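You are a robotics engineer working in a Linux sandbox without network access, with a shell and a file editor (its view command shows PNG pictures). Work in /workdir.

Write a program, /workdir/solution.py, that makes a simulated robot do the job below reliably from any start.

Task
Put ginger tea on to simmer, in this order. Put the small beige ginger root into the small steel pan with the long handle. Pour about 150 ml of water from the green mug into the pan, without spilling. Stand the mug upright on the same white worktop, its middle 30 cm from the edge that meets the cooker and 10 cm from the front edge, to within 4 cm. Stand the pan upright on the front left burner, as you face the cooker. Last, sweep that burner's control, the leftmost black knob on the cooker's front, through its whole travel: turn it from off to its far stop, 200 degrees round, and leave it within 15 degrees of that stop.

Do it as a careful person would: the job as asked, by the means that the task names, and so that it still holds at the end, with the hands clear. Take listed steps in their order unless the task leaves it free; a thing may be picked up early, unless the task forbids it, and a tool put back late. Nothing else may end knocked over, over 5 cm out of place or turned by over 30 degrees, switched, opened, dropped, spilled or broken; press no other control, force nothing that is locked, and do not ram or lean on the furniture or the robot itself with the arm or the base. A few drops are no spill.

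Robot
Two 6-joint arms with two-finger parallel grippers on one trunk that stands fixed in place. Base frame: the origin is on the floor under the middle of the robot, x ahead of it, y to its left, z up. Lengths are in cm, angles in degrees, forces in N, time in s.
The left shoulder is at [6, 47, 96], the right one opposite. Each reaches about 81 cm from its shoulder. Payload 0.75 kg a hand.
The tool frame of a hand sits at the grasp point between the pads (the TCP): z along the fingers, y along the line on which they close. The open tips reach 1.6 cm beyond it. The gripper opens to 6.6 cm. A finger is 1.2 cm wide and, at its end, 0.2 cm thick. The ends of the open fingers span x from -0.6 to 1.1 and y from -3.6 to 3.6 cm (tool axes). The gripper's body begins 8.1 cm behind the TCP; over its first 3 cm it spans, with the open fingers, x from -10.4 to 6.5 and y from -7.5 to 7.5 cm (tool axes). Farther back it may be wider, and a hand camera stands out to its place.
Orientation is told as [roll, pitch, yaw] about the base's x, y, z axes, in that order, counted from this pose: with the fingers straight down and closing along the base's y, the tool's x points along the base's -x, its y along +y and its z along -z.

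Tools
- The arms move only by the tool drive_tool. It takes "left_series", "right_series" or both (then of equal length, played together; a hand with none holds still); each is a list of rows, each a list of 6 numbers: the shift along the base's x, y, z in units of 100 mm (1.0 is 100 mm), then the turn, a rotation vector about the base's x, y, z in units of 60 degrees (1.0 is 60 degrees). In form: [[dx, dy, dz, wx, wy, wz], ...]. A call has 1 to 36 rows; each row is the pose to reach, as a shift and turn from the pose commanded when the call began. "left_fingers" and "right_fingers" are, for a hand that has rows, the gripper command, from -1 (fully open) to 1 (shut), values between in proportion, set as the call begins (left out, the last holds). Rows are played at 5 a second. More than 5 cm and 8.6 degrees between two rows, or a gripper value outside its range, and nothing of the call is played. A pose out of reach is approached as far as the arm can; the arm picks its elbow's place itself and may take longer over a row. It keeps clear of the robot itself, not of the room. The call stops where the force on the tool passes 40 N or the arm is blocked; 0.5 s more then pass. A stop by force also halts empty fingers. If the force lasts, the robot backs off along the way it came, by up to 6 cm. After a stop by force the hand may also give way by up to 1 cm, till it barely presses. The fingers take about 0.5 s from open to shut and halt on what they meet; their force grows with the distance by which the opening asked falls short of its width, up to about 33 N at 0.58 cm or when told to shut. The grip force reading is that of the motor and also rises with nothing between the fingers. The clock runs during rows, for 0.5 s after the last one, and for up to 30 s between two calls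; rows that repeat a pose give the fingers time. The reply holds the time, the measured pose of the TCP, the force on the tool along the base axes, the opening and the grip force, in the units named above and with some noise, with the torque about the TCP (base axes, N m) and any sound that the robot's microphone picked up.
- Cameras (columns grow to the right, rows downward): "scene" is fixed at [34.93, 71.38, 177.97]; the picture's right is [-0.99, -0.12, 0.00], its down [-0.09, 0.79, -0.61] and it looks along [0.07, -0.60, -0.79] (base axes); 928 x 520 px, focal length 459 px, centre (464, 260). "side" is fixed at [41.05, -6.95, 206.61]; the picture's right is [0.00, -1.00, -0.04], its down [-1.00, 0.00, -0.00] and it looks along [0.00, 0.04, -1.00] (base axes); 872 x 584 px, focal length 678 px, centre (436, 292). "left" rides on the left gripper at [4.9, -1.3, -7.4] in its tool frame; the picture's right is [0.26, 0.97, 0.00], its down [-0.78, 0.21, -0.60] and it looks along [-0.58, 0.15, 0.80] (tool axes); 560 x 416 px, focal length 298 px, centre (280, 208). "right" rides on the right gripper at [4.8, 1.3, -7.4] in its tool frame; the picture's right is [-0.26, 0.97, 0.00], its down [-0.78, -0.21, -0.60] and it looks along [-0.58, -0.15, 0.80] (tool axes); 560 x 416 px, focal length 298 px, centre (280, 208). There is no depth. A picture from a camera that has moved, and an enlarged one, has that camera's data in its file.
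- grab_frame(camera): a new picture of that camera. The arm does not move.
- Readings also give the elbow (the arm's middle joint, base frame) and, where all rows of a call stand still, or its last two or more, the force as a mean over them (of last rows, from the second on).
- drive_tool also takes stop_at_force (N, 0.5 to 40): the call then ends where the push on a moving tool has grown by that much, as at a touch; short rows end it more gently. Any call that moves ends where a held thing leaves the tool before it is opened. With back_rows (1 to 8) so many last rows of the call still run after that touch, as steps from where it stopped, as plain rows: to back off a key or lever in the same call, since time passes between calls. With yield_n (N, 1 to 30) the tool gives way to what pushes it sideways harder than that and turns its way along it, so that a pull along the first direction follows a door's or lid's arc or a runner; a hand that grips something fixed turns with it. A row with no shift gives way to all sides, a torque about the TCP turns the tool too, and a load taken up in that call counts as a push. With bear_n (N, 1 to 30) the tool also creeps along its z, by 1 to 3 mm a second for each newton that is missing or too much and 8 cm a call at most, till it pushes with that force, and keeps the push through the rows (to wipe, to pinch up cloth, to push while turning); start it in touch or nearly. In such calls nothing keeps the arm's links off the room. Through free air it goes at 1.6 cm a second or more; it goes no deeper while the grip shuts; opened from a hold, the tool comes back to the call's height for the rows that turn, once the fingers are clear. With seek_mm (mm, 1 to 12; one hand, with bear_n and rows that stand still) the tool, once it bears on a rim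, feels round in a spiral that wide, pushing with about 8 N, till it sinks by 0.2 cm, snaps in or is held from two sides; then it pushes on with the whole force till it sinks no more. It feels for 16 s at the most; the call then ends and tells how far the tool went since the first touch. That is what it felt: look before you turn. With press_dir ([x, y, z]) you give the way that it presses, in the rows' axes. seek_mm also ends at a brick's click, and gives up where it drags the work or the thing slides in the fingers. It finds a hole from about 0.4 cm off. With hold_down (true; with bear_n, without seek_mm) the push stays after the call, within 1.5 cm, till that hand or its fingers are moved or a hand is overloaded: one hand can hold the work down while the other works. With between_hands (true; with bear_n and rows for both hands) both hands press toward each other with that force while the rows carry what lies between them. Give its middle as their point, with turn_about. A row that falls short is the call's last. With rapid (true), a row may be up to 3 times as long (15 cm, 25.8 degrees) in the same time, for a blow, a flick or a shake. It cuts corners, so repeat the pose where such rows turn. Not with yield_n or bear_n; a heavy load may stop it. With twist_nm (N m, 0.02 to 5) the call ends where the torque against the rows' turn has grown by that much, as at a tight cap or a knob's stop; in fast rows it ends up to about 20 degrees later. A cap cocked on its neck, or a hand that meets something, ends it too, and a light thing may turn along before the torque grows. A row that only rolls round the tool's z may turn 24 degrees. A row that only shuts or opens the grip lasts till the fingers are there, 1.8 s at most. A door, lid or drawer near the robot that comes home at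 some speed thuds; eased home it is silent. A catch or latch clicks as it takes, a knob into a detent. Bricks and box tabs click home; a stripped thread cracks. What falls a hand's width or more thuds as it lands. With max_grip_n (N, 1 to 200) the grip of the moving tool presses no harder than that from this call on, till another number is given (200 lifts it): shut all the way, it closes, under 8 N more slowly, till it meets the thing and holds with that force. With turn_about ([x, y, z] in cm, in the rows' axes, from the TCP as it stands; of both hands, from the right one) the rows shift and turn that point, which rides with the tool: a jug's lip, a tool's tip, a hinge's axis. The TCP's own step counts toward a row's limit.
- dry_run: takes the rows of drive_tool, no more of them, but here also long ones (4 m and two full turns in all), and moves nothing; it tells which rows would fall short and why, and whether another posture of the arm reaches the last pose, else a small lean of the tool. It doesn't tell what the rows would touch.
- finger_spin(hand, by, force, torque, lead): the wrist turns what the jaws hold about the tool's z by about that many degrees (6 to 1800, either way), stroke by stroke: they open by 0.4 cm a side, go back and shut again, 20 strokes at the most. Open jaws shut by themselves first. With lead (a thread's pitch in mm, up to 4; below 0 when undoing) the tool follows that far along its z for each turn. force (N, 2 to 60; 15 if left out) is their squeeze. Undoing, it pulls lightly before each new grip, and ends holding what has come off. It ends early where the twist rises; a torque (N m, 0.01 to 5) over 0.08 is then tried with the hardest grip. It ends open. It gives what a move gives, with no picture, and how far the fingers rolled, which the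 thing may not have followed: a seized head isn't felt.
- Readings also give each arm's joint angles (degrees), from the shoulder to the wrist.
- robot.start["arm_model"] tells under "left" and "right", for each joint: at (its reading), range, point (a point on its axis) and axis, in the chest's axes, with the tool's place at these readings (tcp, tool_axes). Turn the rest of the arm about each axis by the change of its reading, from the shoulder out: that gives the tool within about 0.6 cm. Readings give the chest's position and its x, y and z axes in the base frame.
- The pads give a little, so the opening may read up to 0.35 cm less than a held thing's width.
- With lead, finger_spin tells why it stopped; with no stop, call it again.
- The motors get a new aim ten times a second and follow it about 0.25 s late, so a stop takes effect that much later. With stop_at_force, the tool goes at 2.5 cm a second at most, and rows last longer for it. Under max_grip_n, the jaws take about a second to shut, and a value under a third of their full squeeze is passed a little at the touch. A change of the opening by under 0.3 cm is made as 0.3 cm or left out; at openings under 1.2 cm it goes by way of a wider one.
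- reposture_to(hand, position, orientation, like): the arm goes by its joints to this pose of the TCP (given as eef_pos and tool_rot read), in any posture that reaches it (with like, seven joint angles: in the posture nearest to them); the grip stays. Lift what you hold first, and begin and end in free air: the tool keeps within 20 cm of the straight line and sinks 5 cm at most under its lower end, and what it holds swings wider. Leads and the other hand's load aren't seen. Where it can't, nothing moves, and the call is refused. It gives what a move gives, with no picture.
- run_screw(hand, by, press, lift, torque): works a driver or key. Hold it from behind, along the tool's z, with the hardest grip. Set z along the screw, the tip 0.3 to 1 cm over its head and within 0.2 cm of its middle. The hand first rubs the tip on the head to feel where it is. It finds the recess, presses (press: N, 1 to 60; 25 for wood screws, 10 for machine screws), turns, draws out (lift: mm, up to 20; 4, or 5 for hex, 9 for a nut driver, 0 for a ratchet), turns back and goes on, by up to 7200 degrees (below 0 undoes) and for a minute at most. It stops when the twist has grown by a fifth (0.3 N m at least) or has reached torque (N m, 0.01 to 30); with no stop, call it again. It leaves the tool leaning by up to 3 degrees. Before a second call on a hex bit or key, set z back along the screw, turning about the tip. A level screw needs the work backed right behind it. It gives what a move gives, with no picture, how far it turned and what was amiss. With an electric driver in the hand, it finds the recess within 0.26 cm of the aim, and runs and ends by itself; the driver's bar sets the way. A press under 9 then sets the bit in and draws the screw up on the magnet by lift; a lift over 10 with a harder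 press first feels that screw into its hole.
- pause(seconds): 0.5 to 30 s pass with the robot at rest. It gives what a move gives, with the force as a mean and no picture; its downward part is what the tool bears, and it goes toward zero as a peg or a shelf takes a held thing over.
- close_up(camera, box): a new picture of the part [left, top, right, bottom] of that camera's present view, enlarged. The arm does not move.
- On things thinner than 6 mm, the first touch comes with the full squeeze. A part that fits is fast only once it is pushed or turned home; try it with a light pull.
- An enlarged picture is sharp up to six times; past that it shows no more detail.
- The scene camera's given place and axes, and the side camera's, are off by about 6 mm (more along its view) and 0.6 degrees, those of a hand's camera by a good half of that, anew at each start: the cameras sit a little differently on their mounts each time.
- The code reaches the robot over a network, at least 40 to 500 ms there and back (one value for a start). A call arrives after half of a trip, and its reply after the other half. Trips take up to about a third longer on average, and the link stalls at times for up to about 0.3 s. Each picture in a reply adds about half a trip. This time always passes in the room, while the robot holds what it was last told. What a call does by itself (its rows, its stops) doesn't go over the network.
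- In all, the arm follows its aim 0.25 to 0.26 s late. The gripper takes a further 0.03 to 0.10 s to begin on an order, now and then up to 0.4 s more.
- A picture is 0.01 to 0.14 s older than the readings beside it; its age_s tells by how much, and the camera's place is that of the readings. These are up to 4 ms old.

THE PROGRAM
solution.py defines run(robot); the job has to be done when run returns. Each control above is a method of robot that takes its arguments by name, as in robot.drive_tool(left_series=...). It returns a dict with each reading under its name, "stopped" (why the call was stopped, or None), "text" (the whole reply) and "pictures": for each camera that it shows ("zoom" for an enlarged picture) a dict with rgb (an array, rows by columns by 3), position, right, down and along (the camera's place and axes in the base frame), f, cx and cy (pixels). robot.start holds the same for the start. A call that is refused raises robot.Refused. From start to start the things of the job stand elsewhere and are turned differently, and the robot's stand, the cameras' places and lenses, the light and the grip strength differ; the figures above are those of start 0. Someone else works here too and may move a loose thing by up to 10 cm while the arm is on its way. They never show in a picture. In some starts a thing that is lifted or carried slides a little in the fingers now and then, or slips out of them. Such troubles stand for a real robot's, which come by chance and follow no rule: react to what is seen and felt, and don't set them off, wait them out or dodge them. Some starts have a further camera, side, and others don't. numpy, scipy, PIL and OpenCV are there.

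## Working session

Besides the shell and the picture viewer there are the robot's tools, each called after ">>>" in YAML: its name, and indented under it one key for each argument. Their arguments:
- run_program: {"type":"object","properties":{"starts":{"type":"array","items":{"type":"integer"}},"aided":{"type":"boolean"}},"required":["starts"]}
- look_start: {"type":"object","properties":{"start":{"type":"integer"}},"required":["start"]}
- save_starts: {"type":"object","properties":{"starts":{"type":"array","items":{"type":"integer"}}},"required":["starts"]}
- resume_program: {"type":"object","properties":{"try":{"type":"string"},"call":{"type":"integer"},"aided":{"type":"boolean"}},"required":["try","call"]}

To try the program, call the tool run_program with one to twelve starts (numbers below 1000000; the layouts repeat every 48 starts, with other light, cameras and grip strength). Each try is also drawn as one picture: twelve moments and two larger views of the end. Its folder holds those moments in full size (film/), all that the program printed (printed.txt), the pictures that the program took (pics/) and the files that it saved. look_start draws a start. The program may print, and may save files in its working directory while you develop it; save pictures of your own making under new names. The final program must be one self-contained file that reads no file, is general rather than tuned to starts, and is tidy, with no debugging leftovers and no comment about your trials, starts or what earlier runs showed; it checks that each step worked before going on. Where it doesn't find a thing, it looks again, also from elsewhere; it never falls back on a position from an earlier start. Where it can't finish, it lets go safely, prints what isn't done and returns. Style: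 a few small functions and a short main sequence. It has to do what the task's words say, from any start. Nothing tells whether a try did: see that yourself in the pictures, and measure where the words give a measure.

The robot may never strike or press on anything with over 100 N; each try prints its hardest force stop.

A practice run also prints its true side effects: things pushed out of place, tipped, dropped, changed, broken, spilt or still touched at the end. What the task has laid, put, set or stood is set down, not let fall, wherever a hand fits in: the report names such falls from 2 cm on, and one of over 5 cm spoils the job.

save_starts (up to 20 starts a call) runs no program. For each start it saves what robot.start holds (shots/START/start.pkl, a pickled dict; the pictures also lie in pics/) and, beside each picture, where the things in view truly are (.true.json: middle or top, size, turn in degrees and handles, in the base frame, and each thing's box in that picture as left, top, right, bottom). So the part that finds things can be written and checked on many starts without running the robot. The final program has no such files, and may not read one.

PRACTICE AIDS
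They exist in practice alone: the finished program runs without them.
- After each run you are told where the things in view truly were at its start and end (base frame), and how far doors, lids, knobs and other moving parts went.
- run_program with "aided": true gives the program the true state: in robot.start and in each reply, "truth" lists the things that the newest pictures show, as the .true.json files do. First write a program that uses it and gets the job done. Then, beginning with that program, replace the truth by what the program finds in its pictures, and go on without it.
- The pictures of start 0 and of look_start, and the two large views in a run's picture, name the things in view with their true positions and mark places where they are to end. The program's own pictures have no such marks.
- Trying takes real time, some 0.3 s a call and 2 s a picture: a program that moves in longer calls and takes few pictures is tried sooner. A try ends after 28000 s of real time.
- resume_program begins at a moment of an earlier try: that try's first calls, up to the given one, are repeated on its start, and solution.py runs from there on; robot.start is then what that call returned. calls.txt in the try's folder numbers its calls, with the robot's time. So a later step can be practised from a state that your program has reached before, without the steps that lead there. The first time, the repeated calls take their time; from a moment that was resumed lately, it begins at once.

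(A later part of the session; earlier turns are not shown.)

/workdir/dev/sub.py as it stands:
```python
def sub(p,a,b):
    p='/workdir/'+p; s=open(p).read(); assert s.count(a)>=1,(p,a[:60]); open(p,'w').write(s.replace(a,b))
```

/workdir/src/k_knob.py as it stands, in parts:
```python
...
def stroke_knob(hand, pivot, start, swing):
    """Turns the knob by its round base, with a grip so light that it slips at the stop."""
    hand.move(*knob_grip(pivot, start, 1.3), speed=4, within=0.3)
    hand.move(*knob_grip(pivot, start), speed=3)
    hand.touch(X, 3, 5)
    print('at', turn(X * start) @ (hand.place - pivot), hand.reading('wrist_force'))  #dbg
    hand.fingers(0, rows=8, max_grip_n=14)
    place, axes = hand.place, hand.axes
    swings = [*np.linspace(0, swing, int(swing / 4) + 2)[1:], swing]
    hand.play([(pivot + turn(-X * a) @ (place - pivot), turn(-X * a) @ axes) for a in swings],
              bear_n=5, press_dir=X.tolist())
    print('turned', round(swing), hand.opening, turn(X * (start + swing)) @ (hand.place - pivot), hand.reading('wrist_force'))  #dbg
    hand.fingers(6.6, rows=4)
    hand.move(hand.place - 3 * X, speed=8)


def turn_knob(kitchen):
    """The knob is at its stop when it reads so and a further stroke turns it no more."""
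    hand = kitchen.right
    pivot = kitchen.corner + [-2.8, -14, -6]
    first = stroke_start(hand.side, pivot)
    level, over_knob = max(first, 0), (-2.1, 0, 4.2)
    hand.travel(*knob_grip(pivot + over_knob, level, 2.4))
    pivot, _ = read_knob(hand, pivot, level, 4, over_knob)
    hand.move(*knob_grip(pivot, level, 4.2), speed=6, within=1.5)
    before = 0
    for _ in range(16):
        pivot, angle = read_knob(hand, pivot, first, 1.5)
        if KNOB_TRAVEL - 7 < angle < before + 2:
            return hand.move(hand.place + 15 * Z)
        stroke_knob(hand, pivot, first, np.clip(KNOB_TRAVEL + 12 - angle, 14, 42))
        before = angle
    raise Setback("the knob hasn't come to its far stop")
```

>>> run_program:
  starts: [24027,14401,4815,14427,24046]
  aided: true

```text
start 24027: the program ran to its end; ended at 133 s after 86 calls; force stops 0; side effects: none; picture: runs/097_start24027/film.png
truly, at the start (base frame, cm): ginger root middle [38.2, 4.4, 92.4], turned -72.0 degrees; milk pan middle [56.9, 6.9, 96.3], turned -125.0 degrees; mug middle [43.4, 17.9, 96.1], turned 150.0 degrees; left worktop top [49.0, 28.0, 91.4], turned -90.0 degrees; front left ring top [51.5, -21.5, 94.6], turned -90.0 degrees; front left knob middle [31.8, -17.9, 85.3], turned to 0.0 degrees (shut 0.0, open 200.0); back right knob middle [31.8, -55.0, 85.3], turned to 0.0 degrees (shut 0.0, open 200.0); burner cap middle [51.5, -62.5, 92.7], turned -90.0 degrees; back left knob middle [31.8, -29.0, 85.3], turned to 0.0 degrees (shut 0.0, open 200.0); front right knob middle [31.8, -66.1, 85.3], turned to 0.0 degrees (shut 0.0, open 200.0); burner cap middle [51.5, -21.5, 92.7], turned -90.0 degrees; right hob grate middle [63.2, -59.6, 92.7], turned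 -90.0 degrees; left hob grate middle [63.2, -24.4, 92.7], turned -90.0 degrees
truly, at the end (base frame, cm): ginger root middle [38.2, 4.4, 92.4], turned -72.0 degrees; milk pan middle [56.9, 6.9, 96.3], turned -125.0 degrees; mug middle [43.4, 17.9, 96.1], turned 150.0 degrees; left worktop top [49.0, 28.0, 91.4], turned -90.0 degrees; front left ring top [51.5, -21.5, 94.6], turned -90.0 degrees; front left knob middle [31.8, -17.9, 85.3], turned to 199.2 degrees (shut 0.0, open 200.0); back right knob middle [31.8, -55.0, 85.3], turned to 0.0 degrees (shut 0.0, open 200.0); back left knob middle [31.8, -29.0, 85.3], turned to 0.0 degrees (shut 0.0, open 200.0); front right knob middle [31.8, -66.1, 85.3], turned to 0.0 degrees (shut 0.0, open 200.0); burner cap middle [51.5, -62.5, 92.7], turned -90.0 degrees; burner cap middle [51.5, -21.5, 92.7], turned -90.0 degrees; right hob grate middle [63.2, -59.6, 92.7], turned -90.0 degrees
truly, parts that move: front left knob turns from 0 (shut) to 200 (open) degrees: 0 at the start, 0 to 199.2 on the way, 199.2 at the end; back right knob turns from 0 (shut) to 200 (open) degrees: 0 at the start, 0 to 0 on the way, 0 at the end; back left knob turns from 0 (shut) to 200 (open) degrees: 0 at the start, 0 to 0 on the way, 0 at the end; front right knob turns from 0 (shut) to 200 (open) degrees: 0 at the start, 0 to 0 on the way, 0 at the end; oven door turns from 0 (shut) to 88 (open) degrees: -0 at the start, -0 to -0 on the way, -0 at the end
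STOP stopped in row 11 (right hand): the held thing left the tool; the commanded
STOP stopped in row 6 (right hand): the held thing left the tool; the commanded

start 14401: the program ran to its end; ended at 165 s after 99 calls; force stops 0; side effects: none; picture: runs/097_start14401/film.png
truly, at the start (base frame, cm): ginger root middle [33.5, -2.9, 92.4], turned 70.0 degrees; milk pan middle [51.9, 1.9, 96.3], turned -125.0 degrees; mug middle [38.4, 12.9, 96.1], turned 150.0 degrees; left worktop top [44.0, 23.0, 91.4], turned -90.0 degrees; front left ring top [46.5, -26.5, 94.6], turned -90.0 degrees; front left knob middle [26.8, -22.9, 85.3], turned to 0.0 degrees (shut 0.0, open 200.0); back right knob middle [26.8, -60.0, 85.3], turned to 0.0 degrees (shut 0.0, open 200.0); back left knob middle [26.8, -34.0, 85.3], turned to 0.0 degrees (shut 0.0, open 200.0); burner cap middle [46.5, -67.5, 92.7], turned -90.0 degrees; burner cap middle [46.5, -26.5, 92.7], turned -90.0 degrees; right hob grate middle [58.2, -64.6, 92.7], turned -90.0 degrees; front right knob middle [26.8, -71.1, 85.3], turned to 0.0 degrees (shut 0.0, open 200.0); left hob grate middle [58.2, -29.4, 92.7], turned -90.0 degrees
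truly, at the end (base frame, cm): ginger root middle [33.5, -2.9, 92.4], turned 70.0 degrees; milk pan middle [51.9, 1.9, 96.3], turned -125.0 degrees; mug middle [38.4, 12.9, 96.1], turned 150.0 degrees; left worktop top [44.0, 23.0, 91.4], turned -90.0 degrees; front left ring top [46.5, -26.5, 94.6], turned -90.0 degrees; front left knob middle [26.8, -22.9, 85.3], turned to 200.0 degrees (shut 0.0, open 200.0); back right knob middle [26.8, -60.0, 85.3], turned to 0.0 degrees (shut 0.0, open 200.0); back left knob middle [26.8, -34.0, 85.3], turned to 0.0 degrees (shut 0.0, open 200.0); burner cap middle [46.5, -67.5, 92.7], turned -90.0 degrees; burner cap middle [46.5, -26.5, 92.7], turned -90.0 degrees; front right knob middle [26.8, -71.1, 85.3], turned to 0.0 degrees (shut 0.0, open 200.0); right hob grate middle [58.2, -64.6, 92.7], turned -90.0 degrees; left hob grate middle [58.2, -29.4, 92.7], turned -90.0 degrees; orange middle [64.9, 29.8, 98.0], turned -54.0 degrees
truly, parts that move: front left knob turns from 0 (shut) to 200 (open) degrees: 0 at the start, 0 to 200 on the way, 200 at the end; back right knob turns from 0 (shut) to 200 (open) degrees: 0 at the start, 0 to 0 on the way, 0 at the end; back left knob turns from 0 (shut) to 200 (open) degrees: 0 at the start, 0 to 0 on the way, 0 at the end; front right knob turns from 0 (shut) to 200 (open) degrees: 0 at the start, 0 to 0 on the way, 0 at the end; oven door turns from 0 (shut) to 88 (open) degrees: -0 at the start, -0 to -0 on the way, -0 at the end

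start 4815: the program ran to its end; ended at 149 s after 91 calls; force stops 0; side effects: none; picture: runs/097_start4815/film.png
truly, at the start (base frame, cm): ginger root middle [34.8, 8.1, 92.4], turned 94.0 degrees; milk pan middle [51.9, 11.9, 96.3], turned -125.0 degrees; mug middle [38.4, 22.9, 96.1], turned 150.0 degrees; left worktop top [44.0, 33.0, 91.4], turned -90.0 degrees; front left ring top [46.5, -16.5, 94.6], turned -90.0 degrees; front left knob middle [26.8, -12.9, 85.3], turned to 0.0 degrees (shut 0.0, open 200.0); burner cap middle [46.5, -57.5, 92.7], turned -90.0 degrees; back right knob middle [26.8, -50.0, 85.3], turned to 0.0 degrees (shut 0.0, open 200.0); front right knob middle [26.8, -61.1, 85.3], turned to 0.0 degrees (shut 0.0, open 200.0); right hob grate middle [58.2, -54.6, 92.7], turned -90.0 degrees; back left knob middle [26.8, -24.0, 85.3], turned to 0.0 degrees (shut 0.0, open 200.0); pink gerbera middle [71.2, 8.6, 115.6], turned -90.0 degrees; burner cap middle [46.5, -16.5, 92.7], turned -90.0 degrees; pink gerbera middle [71.4, 13.8, 115.3], turned -90.0 degrees; apple middle [65.5, 25.2, 97.5], turned -104.0 degrees; left hob grate middle [58.2, -19.4, 92.7], turned -90.0 degrees
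truly, at the end (base frame, cm): ginger root middle [34.8, 8.1, 92.4], turned 94.0 degrees; milk pan middle [51.9, 11.9, 96.3], turned -125.0 degrees; mug middle [38.4, 22.9, 96.1], turned 150.0 degrees; left worktop top [44.0, 33.0, 91.4], turned -90.0 degrees; front left ring top [46.5, -16.5, 94.6], turned -90.0 degrees; front left knob middle [26.8, -12.9, 85.3], turned to 200.0 degrees (shut 0.0, open 200.0); back right knob middle [26.8, -50.0, 85.3], turned to 0.0 degrees (shut 0.0, open 200.0); burner cap middle [46.5, -57.5, 92.7], turned -90.0 degrees; front right knob middle [26.8, -61.1, 85.3], turned to 0.0 degrees (shut 0.0, open 200.0); right hob grate middle [58.2, -54.6, 92.7], turned -90.0 degrees; back left knob middle [26.8, -24.0, 85.3], turned to 0.0 degrees (shut 0.0, open 200.0); orange middle [64.9, 39.8, 98.0], turned -54.0 degrees; burner cap middle [46.5, -16.5, 92.7], turned -90.0 degrees
truly, parts that move: front left knob turns from 0 (shut) to 200 (open) degrees: 0 at the start, 0 to 200 on the way, 200 at the end; back right knob turns from 0 (shut) to 200 (open) degrees: 0 at the start, 0 to 0 on the way, 0 at the end; front right knob turns from 0 (shut) to 200 (open) degrees: 0 at the start, 0 to 0 on the way, 0 at the end; back left knob turns from 0 (shut) to 200 (open) degrees: 0 at the start, 0 to 0 on the way, 0 at the end; oven door turns from 0 (shut) to 88 (open) degrees: -0 at the start, -0 to -0 on the way, -0 at the end

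start 14427: the program ran to its end; ended at 178 s after 105 calls; force stops 0; side effects: none; picture: runs/097_start14427/film.png
truly, at the start (base frame, cm): ginger root middle [38.2, 4.4, 92.4], turned -72.0 degrees; milk pan middle [56.9, 6.9, 96.3], turned -125.0 degrees; mug middle [43.4, 17.9, 96.1], turned 150.0 degrees; left worktop top [49.0, 28.0, 91.4], turned -90.0 degrees; front left ring top [51.5, -21.5, 94.6], turned -90.0 degrees; front left knob middle [31.8, -17.9, 85.3], turned to 0.0 degrees (shut 0.0, open 200.0); back right knob middle [31.8, -55.0, 85.3], turned to 0.0 degrees (shut 0.0, open 200.0); burner cap middle [51.5, -62.5, 92.7], turned -90.0 degrees; back left knob middle [31.8, -29.0, 85.3], turned to 0.0 degrees (shut 0.0, open 200.0); front right knob middle [31.8, -66.1, 85.3], turned to 0.0 degrees (shut 0.0, open 200.0); burner cap middle [51.5, -21.5, 92.7], turned -90.0 degrees; right hob grate middle [63.2, -59.6, 92.7], turned -90.0 degrees; left hob grate middle [63.2, -24.4, 92.7], turned -90.0 degrees
truly, at the end (base frame, cm): ginger root middle [38.2, 4.4, 92.4], turned -72.0 degrees; milk pan middle [56.9, 6.9, 96.3], turned -125.0 degrees; mug middle [43.4, 17.9, 96.1], turned 150.0 degrees; left worktop top [49.0, 28.0, 91.4], turned -90.0 degrees; front left ring top [51.5, -21.5, 94.6], turned -90.0 degrees; front left knob middle [31.8, -17.9, 85.3], turned to 199.9 degrees (shut 0.0, open 200.0); back right knob middle [31.8, -55.0, 85.3], turned to 0.0 degrees (shut 0.0, open 200.0); back left knob middle [31.8, -29.0, 85.3], turned to 0.0 degrees (shut 0.0, open 200.0); front right knob middle [31.8, -66.1, 85.3], turned to 0.0 degrees (shut 0.0, open 200.0); burner cap middle [51.5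, -62.5, 92.7], turned -90.0 degrees; burner cap middle [51.5, -21.5, 92.7], turned -90.0 degrees; right hob grate middle [63.2, -59.6, 92.7], turned -90.0 degrees
truly, parts that move: front left knob turns from 0 (shut) to 200 (open) degrees: 0 at the start, 0 to 200 on the way, 199.9 at the end; back right knob turns from 0 (shut) to 200 (open) degrees: 0 at the start, 0 to 0 on the way, 0 at the end; back left knob turns from 0 (shut) to 200 (open) degrees: 0 at the start, 0 to 0 on the way, 0 at the end; front right knob turns from 0 (shut) to 200 (open) degrees: 0 at the start, 0 to 0 on the way, 0 at the end; oven door turns from 0 (shut) to 88 (open) degrees: -0 at the start, -0 to -0 on the way, -0 at the end
STOP stopped in row 5 (right hand): the held thing left the tool; the commanded 
STOP stopped in row 5 (right hand): the held thing left the tool; the commanded

start 24046: the program ran to its end; ended at 156 s after 90 calls; force stops 0; side effects: none; picture: runs/097_start24046/film.png
truly, at the start (base frame, cm): ginger root middle [39.3, -6.9, 92.4], turned -94.0 degrees; milk pan middle [56.9, -3.2, 96.3], turned -125.0 degrees; mug middle [43.5, 7.9, 96.1], turned 150.0 degrees; left worktop top [49.0, 18.0, 91.4], turned -90.0 degrees; front left ring top [51.5, -31.5, 94.6], turned -90.0 degrees; front left knob middle [31.8, -27.9, 85.3], turned to 0.0 degrees (shut 0.0, open 200.0); burner cap middle [51.5, -31.5, 92.7], turned -90.0 degrees; back left knob middle [31.8, -39.0, 85.3], turned to 0.0 degrees (shut 0.0, open 200.0)
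truly, at the end (base frame, cm): ginger root middle [39.3, -6.9, 92.4], turned -94.0 degrees; milk pan middle [56.9, -3.2, 96.3], turned -125.0 degrees; mug middle [43.5, 7.9, 96.1], turned 150.0 degrees; left worktop top [49.0, 18.0, 91.4], turned -90.0 degrees; front left ring top [51.5, -31.5, 94.6], turned -90.0 degrees; front left knob middle [31.8, -27.9, 85.3], turned to 200.0 degrees (shut 0.0, open 200.0); back left knob middle [31.8, -39.0, 85.3], turned to 0.0 degrees (shut 0.0, open 200.0); back right knob middle [31.8, -65.0, 85.3], turned to 0.0 degrees (shut 0.0, open 200.0); burner cap middle [51.5, -31.5, 92.7], turned -90.0 degrees; burner cap middle [51.5, -72.5, 92.7], turned -90.0 degrees; front right knob middle [31.8, -76.1, 85.3], turned to 0.0 degrees (shut 0.0, open 200.0); left hob grate middle [63.1, -34.4, 92.7], turned -90.0 degrees
truly, parts that move: front left knob turns from 0 (shut) to 200 (open) degrees: 0 at the start, 0 to 200 on the way, 200 at the end; back left knob turns from 0 (shut) to 200 (open) degrees: 0 at the start, 0 to 0 on the way, 0 at the end; back right knob turns from 0 (shut) to 200 (open) degrees: 0 at the start, 0 to 0 on the way, 0 at the end; front right knob turns from 0 (shut) to 200 (open) degrees: 0 at the start, 0 to 0 on the way, 0 at the end; oven door turns from 0 (shut) to 88 (open) degrees: -0 at the start, -0 to -0 on the way, -0 at the end
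```

```bash
cd /workdir; for f in runs/097_start*/log.txt; do echo $f; grep -m1 "^knob" $f | cut -c1-70; grep "^knob" $f | awk '{printf "%s ", $NF}' | tr -d ')'; echo; grep "^turned" $f | cut -c8-70; done
```

```text
runs/097_start14401/log.txt
knob [ 1.39 -2.44 -0.34] 0.69 angle 0.7 0.88 ('true', 0.0)
0.0 0.0 37.9 80.8 119.1 160.5 193.8 200.0 200.0 
42 5.94 [-2.97 -0.    0.91] [-11.4 -17.7   8.4]
42 3.86 [-3.23 -0.06  0.78] [-10.3 -15.2  11.8]
42 3.95 [-3.22 -0.11  0.58] [ -9.9 -17.2  12.6]
42 5.91 [-2.83  0.03  1.21] [-10.6 -18.7   9.2]
42 3.53 [-3.09 -0.15  0.27] [ -9.9 -13.8   9. ]
21 5.99 [-2.37  0.05  1.05] [ -9.9 -18.1   3.1]
14 5.96 [-1.94  0.12  0.93] [-15.2 -19.3   4.8]
runs/097_start14427/log.txt
knob [-1.    1.26 -0.23] 0.7 angle 2.8 0.74 ('true', 0.0)
0.0 0.0 38.9 83.2 122.8 164.9 199.9 192.6 200.0 199.9 
42 3.74 [-1.23 -0.19  1.34] [ -9.1 -21.5   8.6]
42 5.96 [-0.64 -0.1   1.56] [ -7.7 -18.6   8.1]
42 5.92 [-0.77 -0.08  1.01] [ -7.7 -16.   11.2]
42 6.0 [-0.74 -0.12  1.65] [ -7.1 -15.8  10.2]
42 6.0 [-0.64 -0.11  1.45] [ -6.8 -18.5   1.7]
15 3.66 [-2.36  0.17  0.63] [1.1 7.  0.2]
22 5.8 [-1.37  0.19  0.6 ] [ -5.4 -10.1   6.8]
14 4.48 [-2.35  0.5   0.94] [ 1.4 10.  -4.3]
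runs/097_start24027/log.txt
knob [-1.68  2.5   0.  ] 0.72 angle 0.5 0.53 ('true', 0.0)
0.0 0.0 43.1 73.2 113.0 156.1 198.0 199.2 
42 5.98 [-0.39 -0.29  1.46] [ -7.5 -18.1   6.3]
42 3.91 [-1.02 -0.32  1.28] [-1.   7.6  4.2]
42 5.95 [-0.69 -0.05  0.9 ] [ -7.9 -13.2   8. ]
42 5.98 [-0.65 -0.09  0.94] [ -7.  -13.5   7.5]
42 5.92 [-0.61 -0.2   1.43] [ -7.3 -18.6   7.2]
16 3.91 [-1.74 -0.03  1.18] [-4.5  5.7  4.2]
runs/097_start24046/log.txt
knob [-1.18  0.27 -0.72] 0.6 angle 0.0 0.76 ('true', 0.0)
0.0 0.0 40.2 79.1 119.8 159.0 200.0 200.0 
42 3.62 [-1.71 -0.1   0.42] [-10.  -17.4   4.9]
42 3.86 [-1.76  0.19  1.13] [-10.7 -16.2   1.7]
42 3.97 [-2.09 -0.24  0.21] [-12.8 -12.7   6.3]
42 3.86 [-1.73  0.14  1.05] [-12.2 -17.6   5.1]
42 3.48 [-2.03 -0.03  0.25] [-7.6 -9.7  0.8]
14 3.29 [-2.03 -0.02  0.15] [-7.5 -8.5  0. ]
runs/097_start4815/log.txt
knob [-0.81  0.58 -0.8 ] 0.61 angle 0.3 0.8 ('true', 0.0)
0.0 0.0 46.7 87.9 128.0 169.3 200.0 200.0 
42 6.0 [-1.46  0.01  1.14] [ -8.6 -24.    2.1]
42 5.95 [-1.56 -0.11  1.06] [ -7.6 -21.4   1.5]
42 6.0 [-1.48 -0.01  1.04] [ -7.8 -23.2   0. ]
42 3.84 [-2.09  0.05  0.94] [ -7.3 -24.6  -0.8]
41 5.88 [-1.51 -0.03  0.41] [ -7.4 -21.5   4.2]
14 5.93 [-1.72  0.1   1.09] [ -8.5 -16.9   3.1]
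```

```bash
cd /workdir/dev; cat > ed.py <<'E'
from sub import sub
sub('src/k_knob.py', '''    """Turns the knob by its round base, with a grip so light that it slips at the stop."""''',
 '''    """Turns the knob by its round base, bearing lightly on it, with a grip so light that it slips at the stop."""''')
sub('src/k_knob.py', '''    """The knob is at its stop when it reads so and a further stroke turns it no more."""''',
 '''    """The first look is from above the knob. It is at its stop when it reads so and a stroke turns it no more."""''')
E
python3 ed.py; cd ..; dev/mk.sh; python3 dev/lint.py; cp solution.py dev/final_v5.py; rm -rf dev/src_v5; cp -r src dev/src_v5; diff dev/final_v4.py dev/final_v5.py
```

```text
built
1410 lines
1007,1008c1007,1008
<     """How many ml the mug holds, by three looks; None if no waterline shows. Notes the mug's best pose."""
<     hand, volumes, fits = kitchen.left, [], []
---
>     """How many ml the mug holds, by three looks; None if no waterline shows. Notes the mug's pose."""
>     hand, volumes, poses = kitchen.left, [], []
1013c1013
<         fits.append((mug, score))
---
>         poses.append(np.r_[mug[:3], mug[3] % 360, 0, 0])
1017c1017
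<     kitchen.poses["mug"] = max(fits, key=lambda found: found[1])[0]
---
>     kitchen.poses["mug"] = np.median(poses, axis=0)
1318,1319c1318,1319
< def read_knob(hand, pivot, swing, reach):
<     """Where the knob near this place stands and how far it is turned."""
---
> def read_knob(hand, pivot, swing, reach, off=(0, 0, 0)):
>     """Where the knob near this place stands and how far it is turned, seen from so much farther off."""
1321c1321
<         hand.move(*knob_grip(pivot, look_swing, back), within=0.5, **{f"{hand.side}_fingers": -1})
---
>         hand.move(*knob_grip(pivot + off, look_swing, back), within=0.5, **{f"{hand.side}_fingers": -1})
1327c1327
<         if min(score, plain) > 0.4:
---
>         if score > 0.3 and plain > 0.4:
1341c1341
<     """Turns the knob by its round base, with a grip so light that it slips at the stop."""
---
>     """Turns the knob by its round base, bearing lightly on it, with a grip so light that it slips at the stop."""
1348c1348,1349
<     hand.play([(pivot + turn(-X * a) @ (place - pivot), turn(-X * a) @ axes) for a in swings])
---
>     hand.play([(pivot + turn(-X * a) @ (place - pivot), turn(-X * a) @ axes) for a in swings],
>               bear_n=5, press_dir=X.tolist())
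1354c1355
<     """The knob is at its stop when it reads so and a further stroke turns it no more."""
---
>     """The first look is from above the knob. It is at its stop when it reads so and a stroke turns it no more."""
1358,1359c1359,1362
<     hand.travel(*knob_grip(pivot, max(first, 0), 4.5))
<     pivot, _ = read_knob(hand, pivot - 1.5 * X, max(first, 0), 3.5)
---
>     level, over_knob = max(first, 0), (-2.1, 0, 4.2)
>     hand.travel(*knob_grip(pivot + over_knob, level, 2.4))
>     pivot, _ = read_knob(hand, pivot, level, 4, over_knob)
>     hand.move(*knob_grip(pivot, level, 4.2), speed=6, within=1.5)
```

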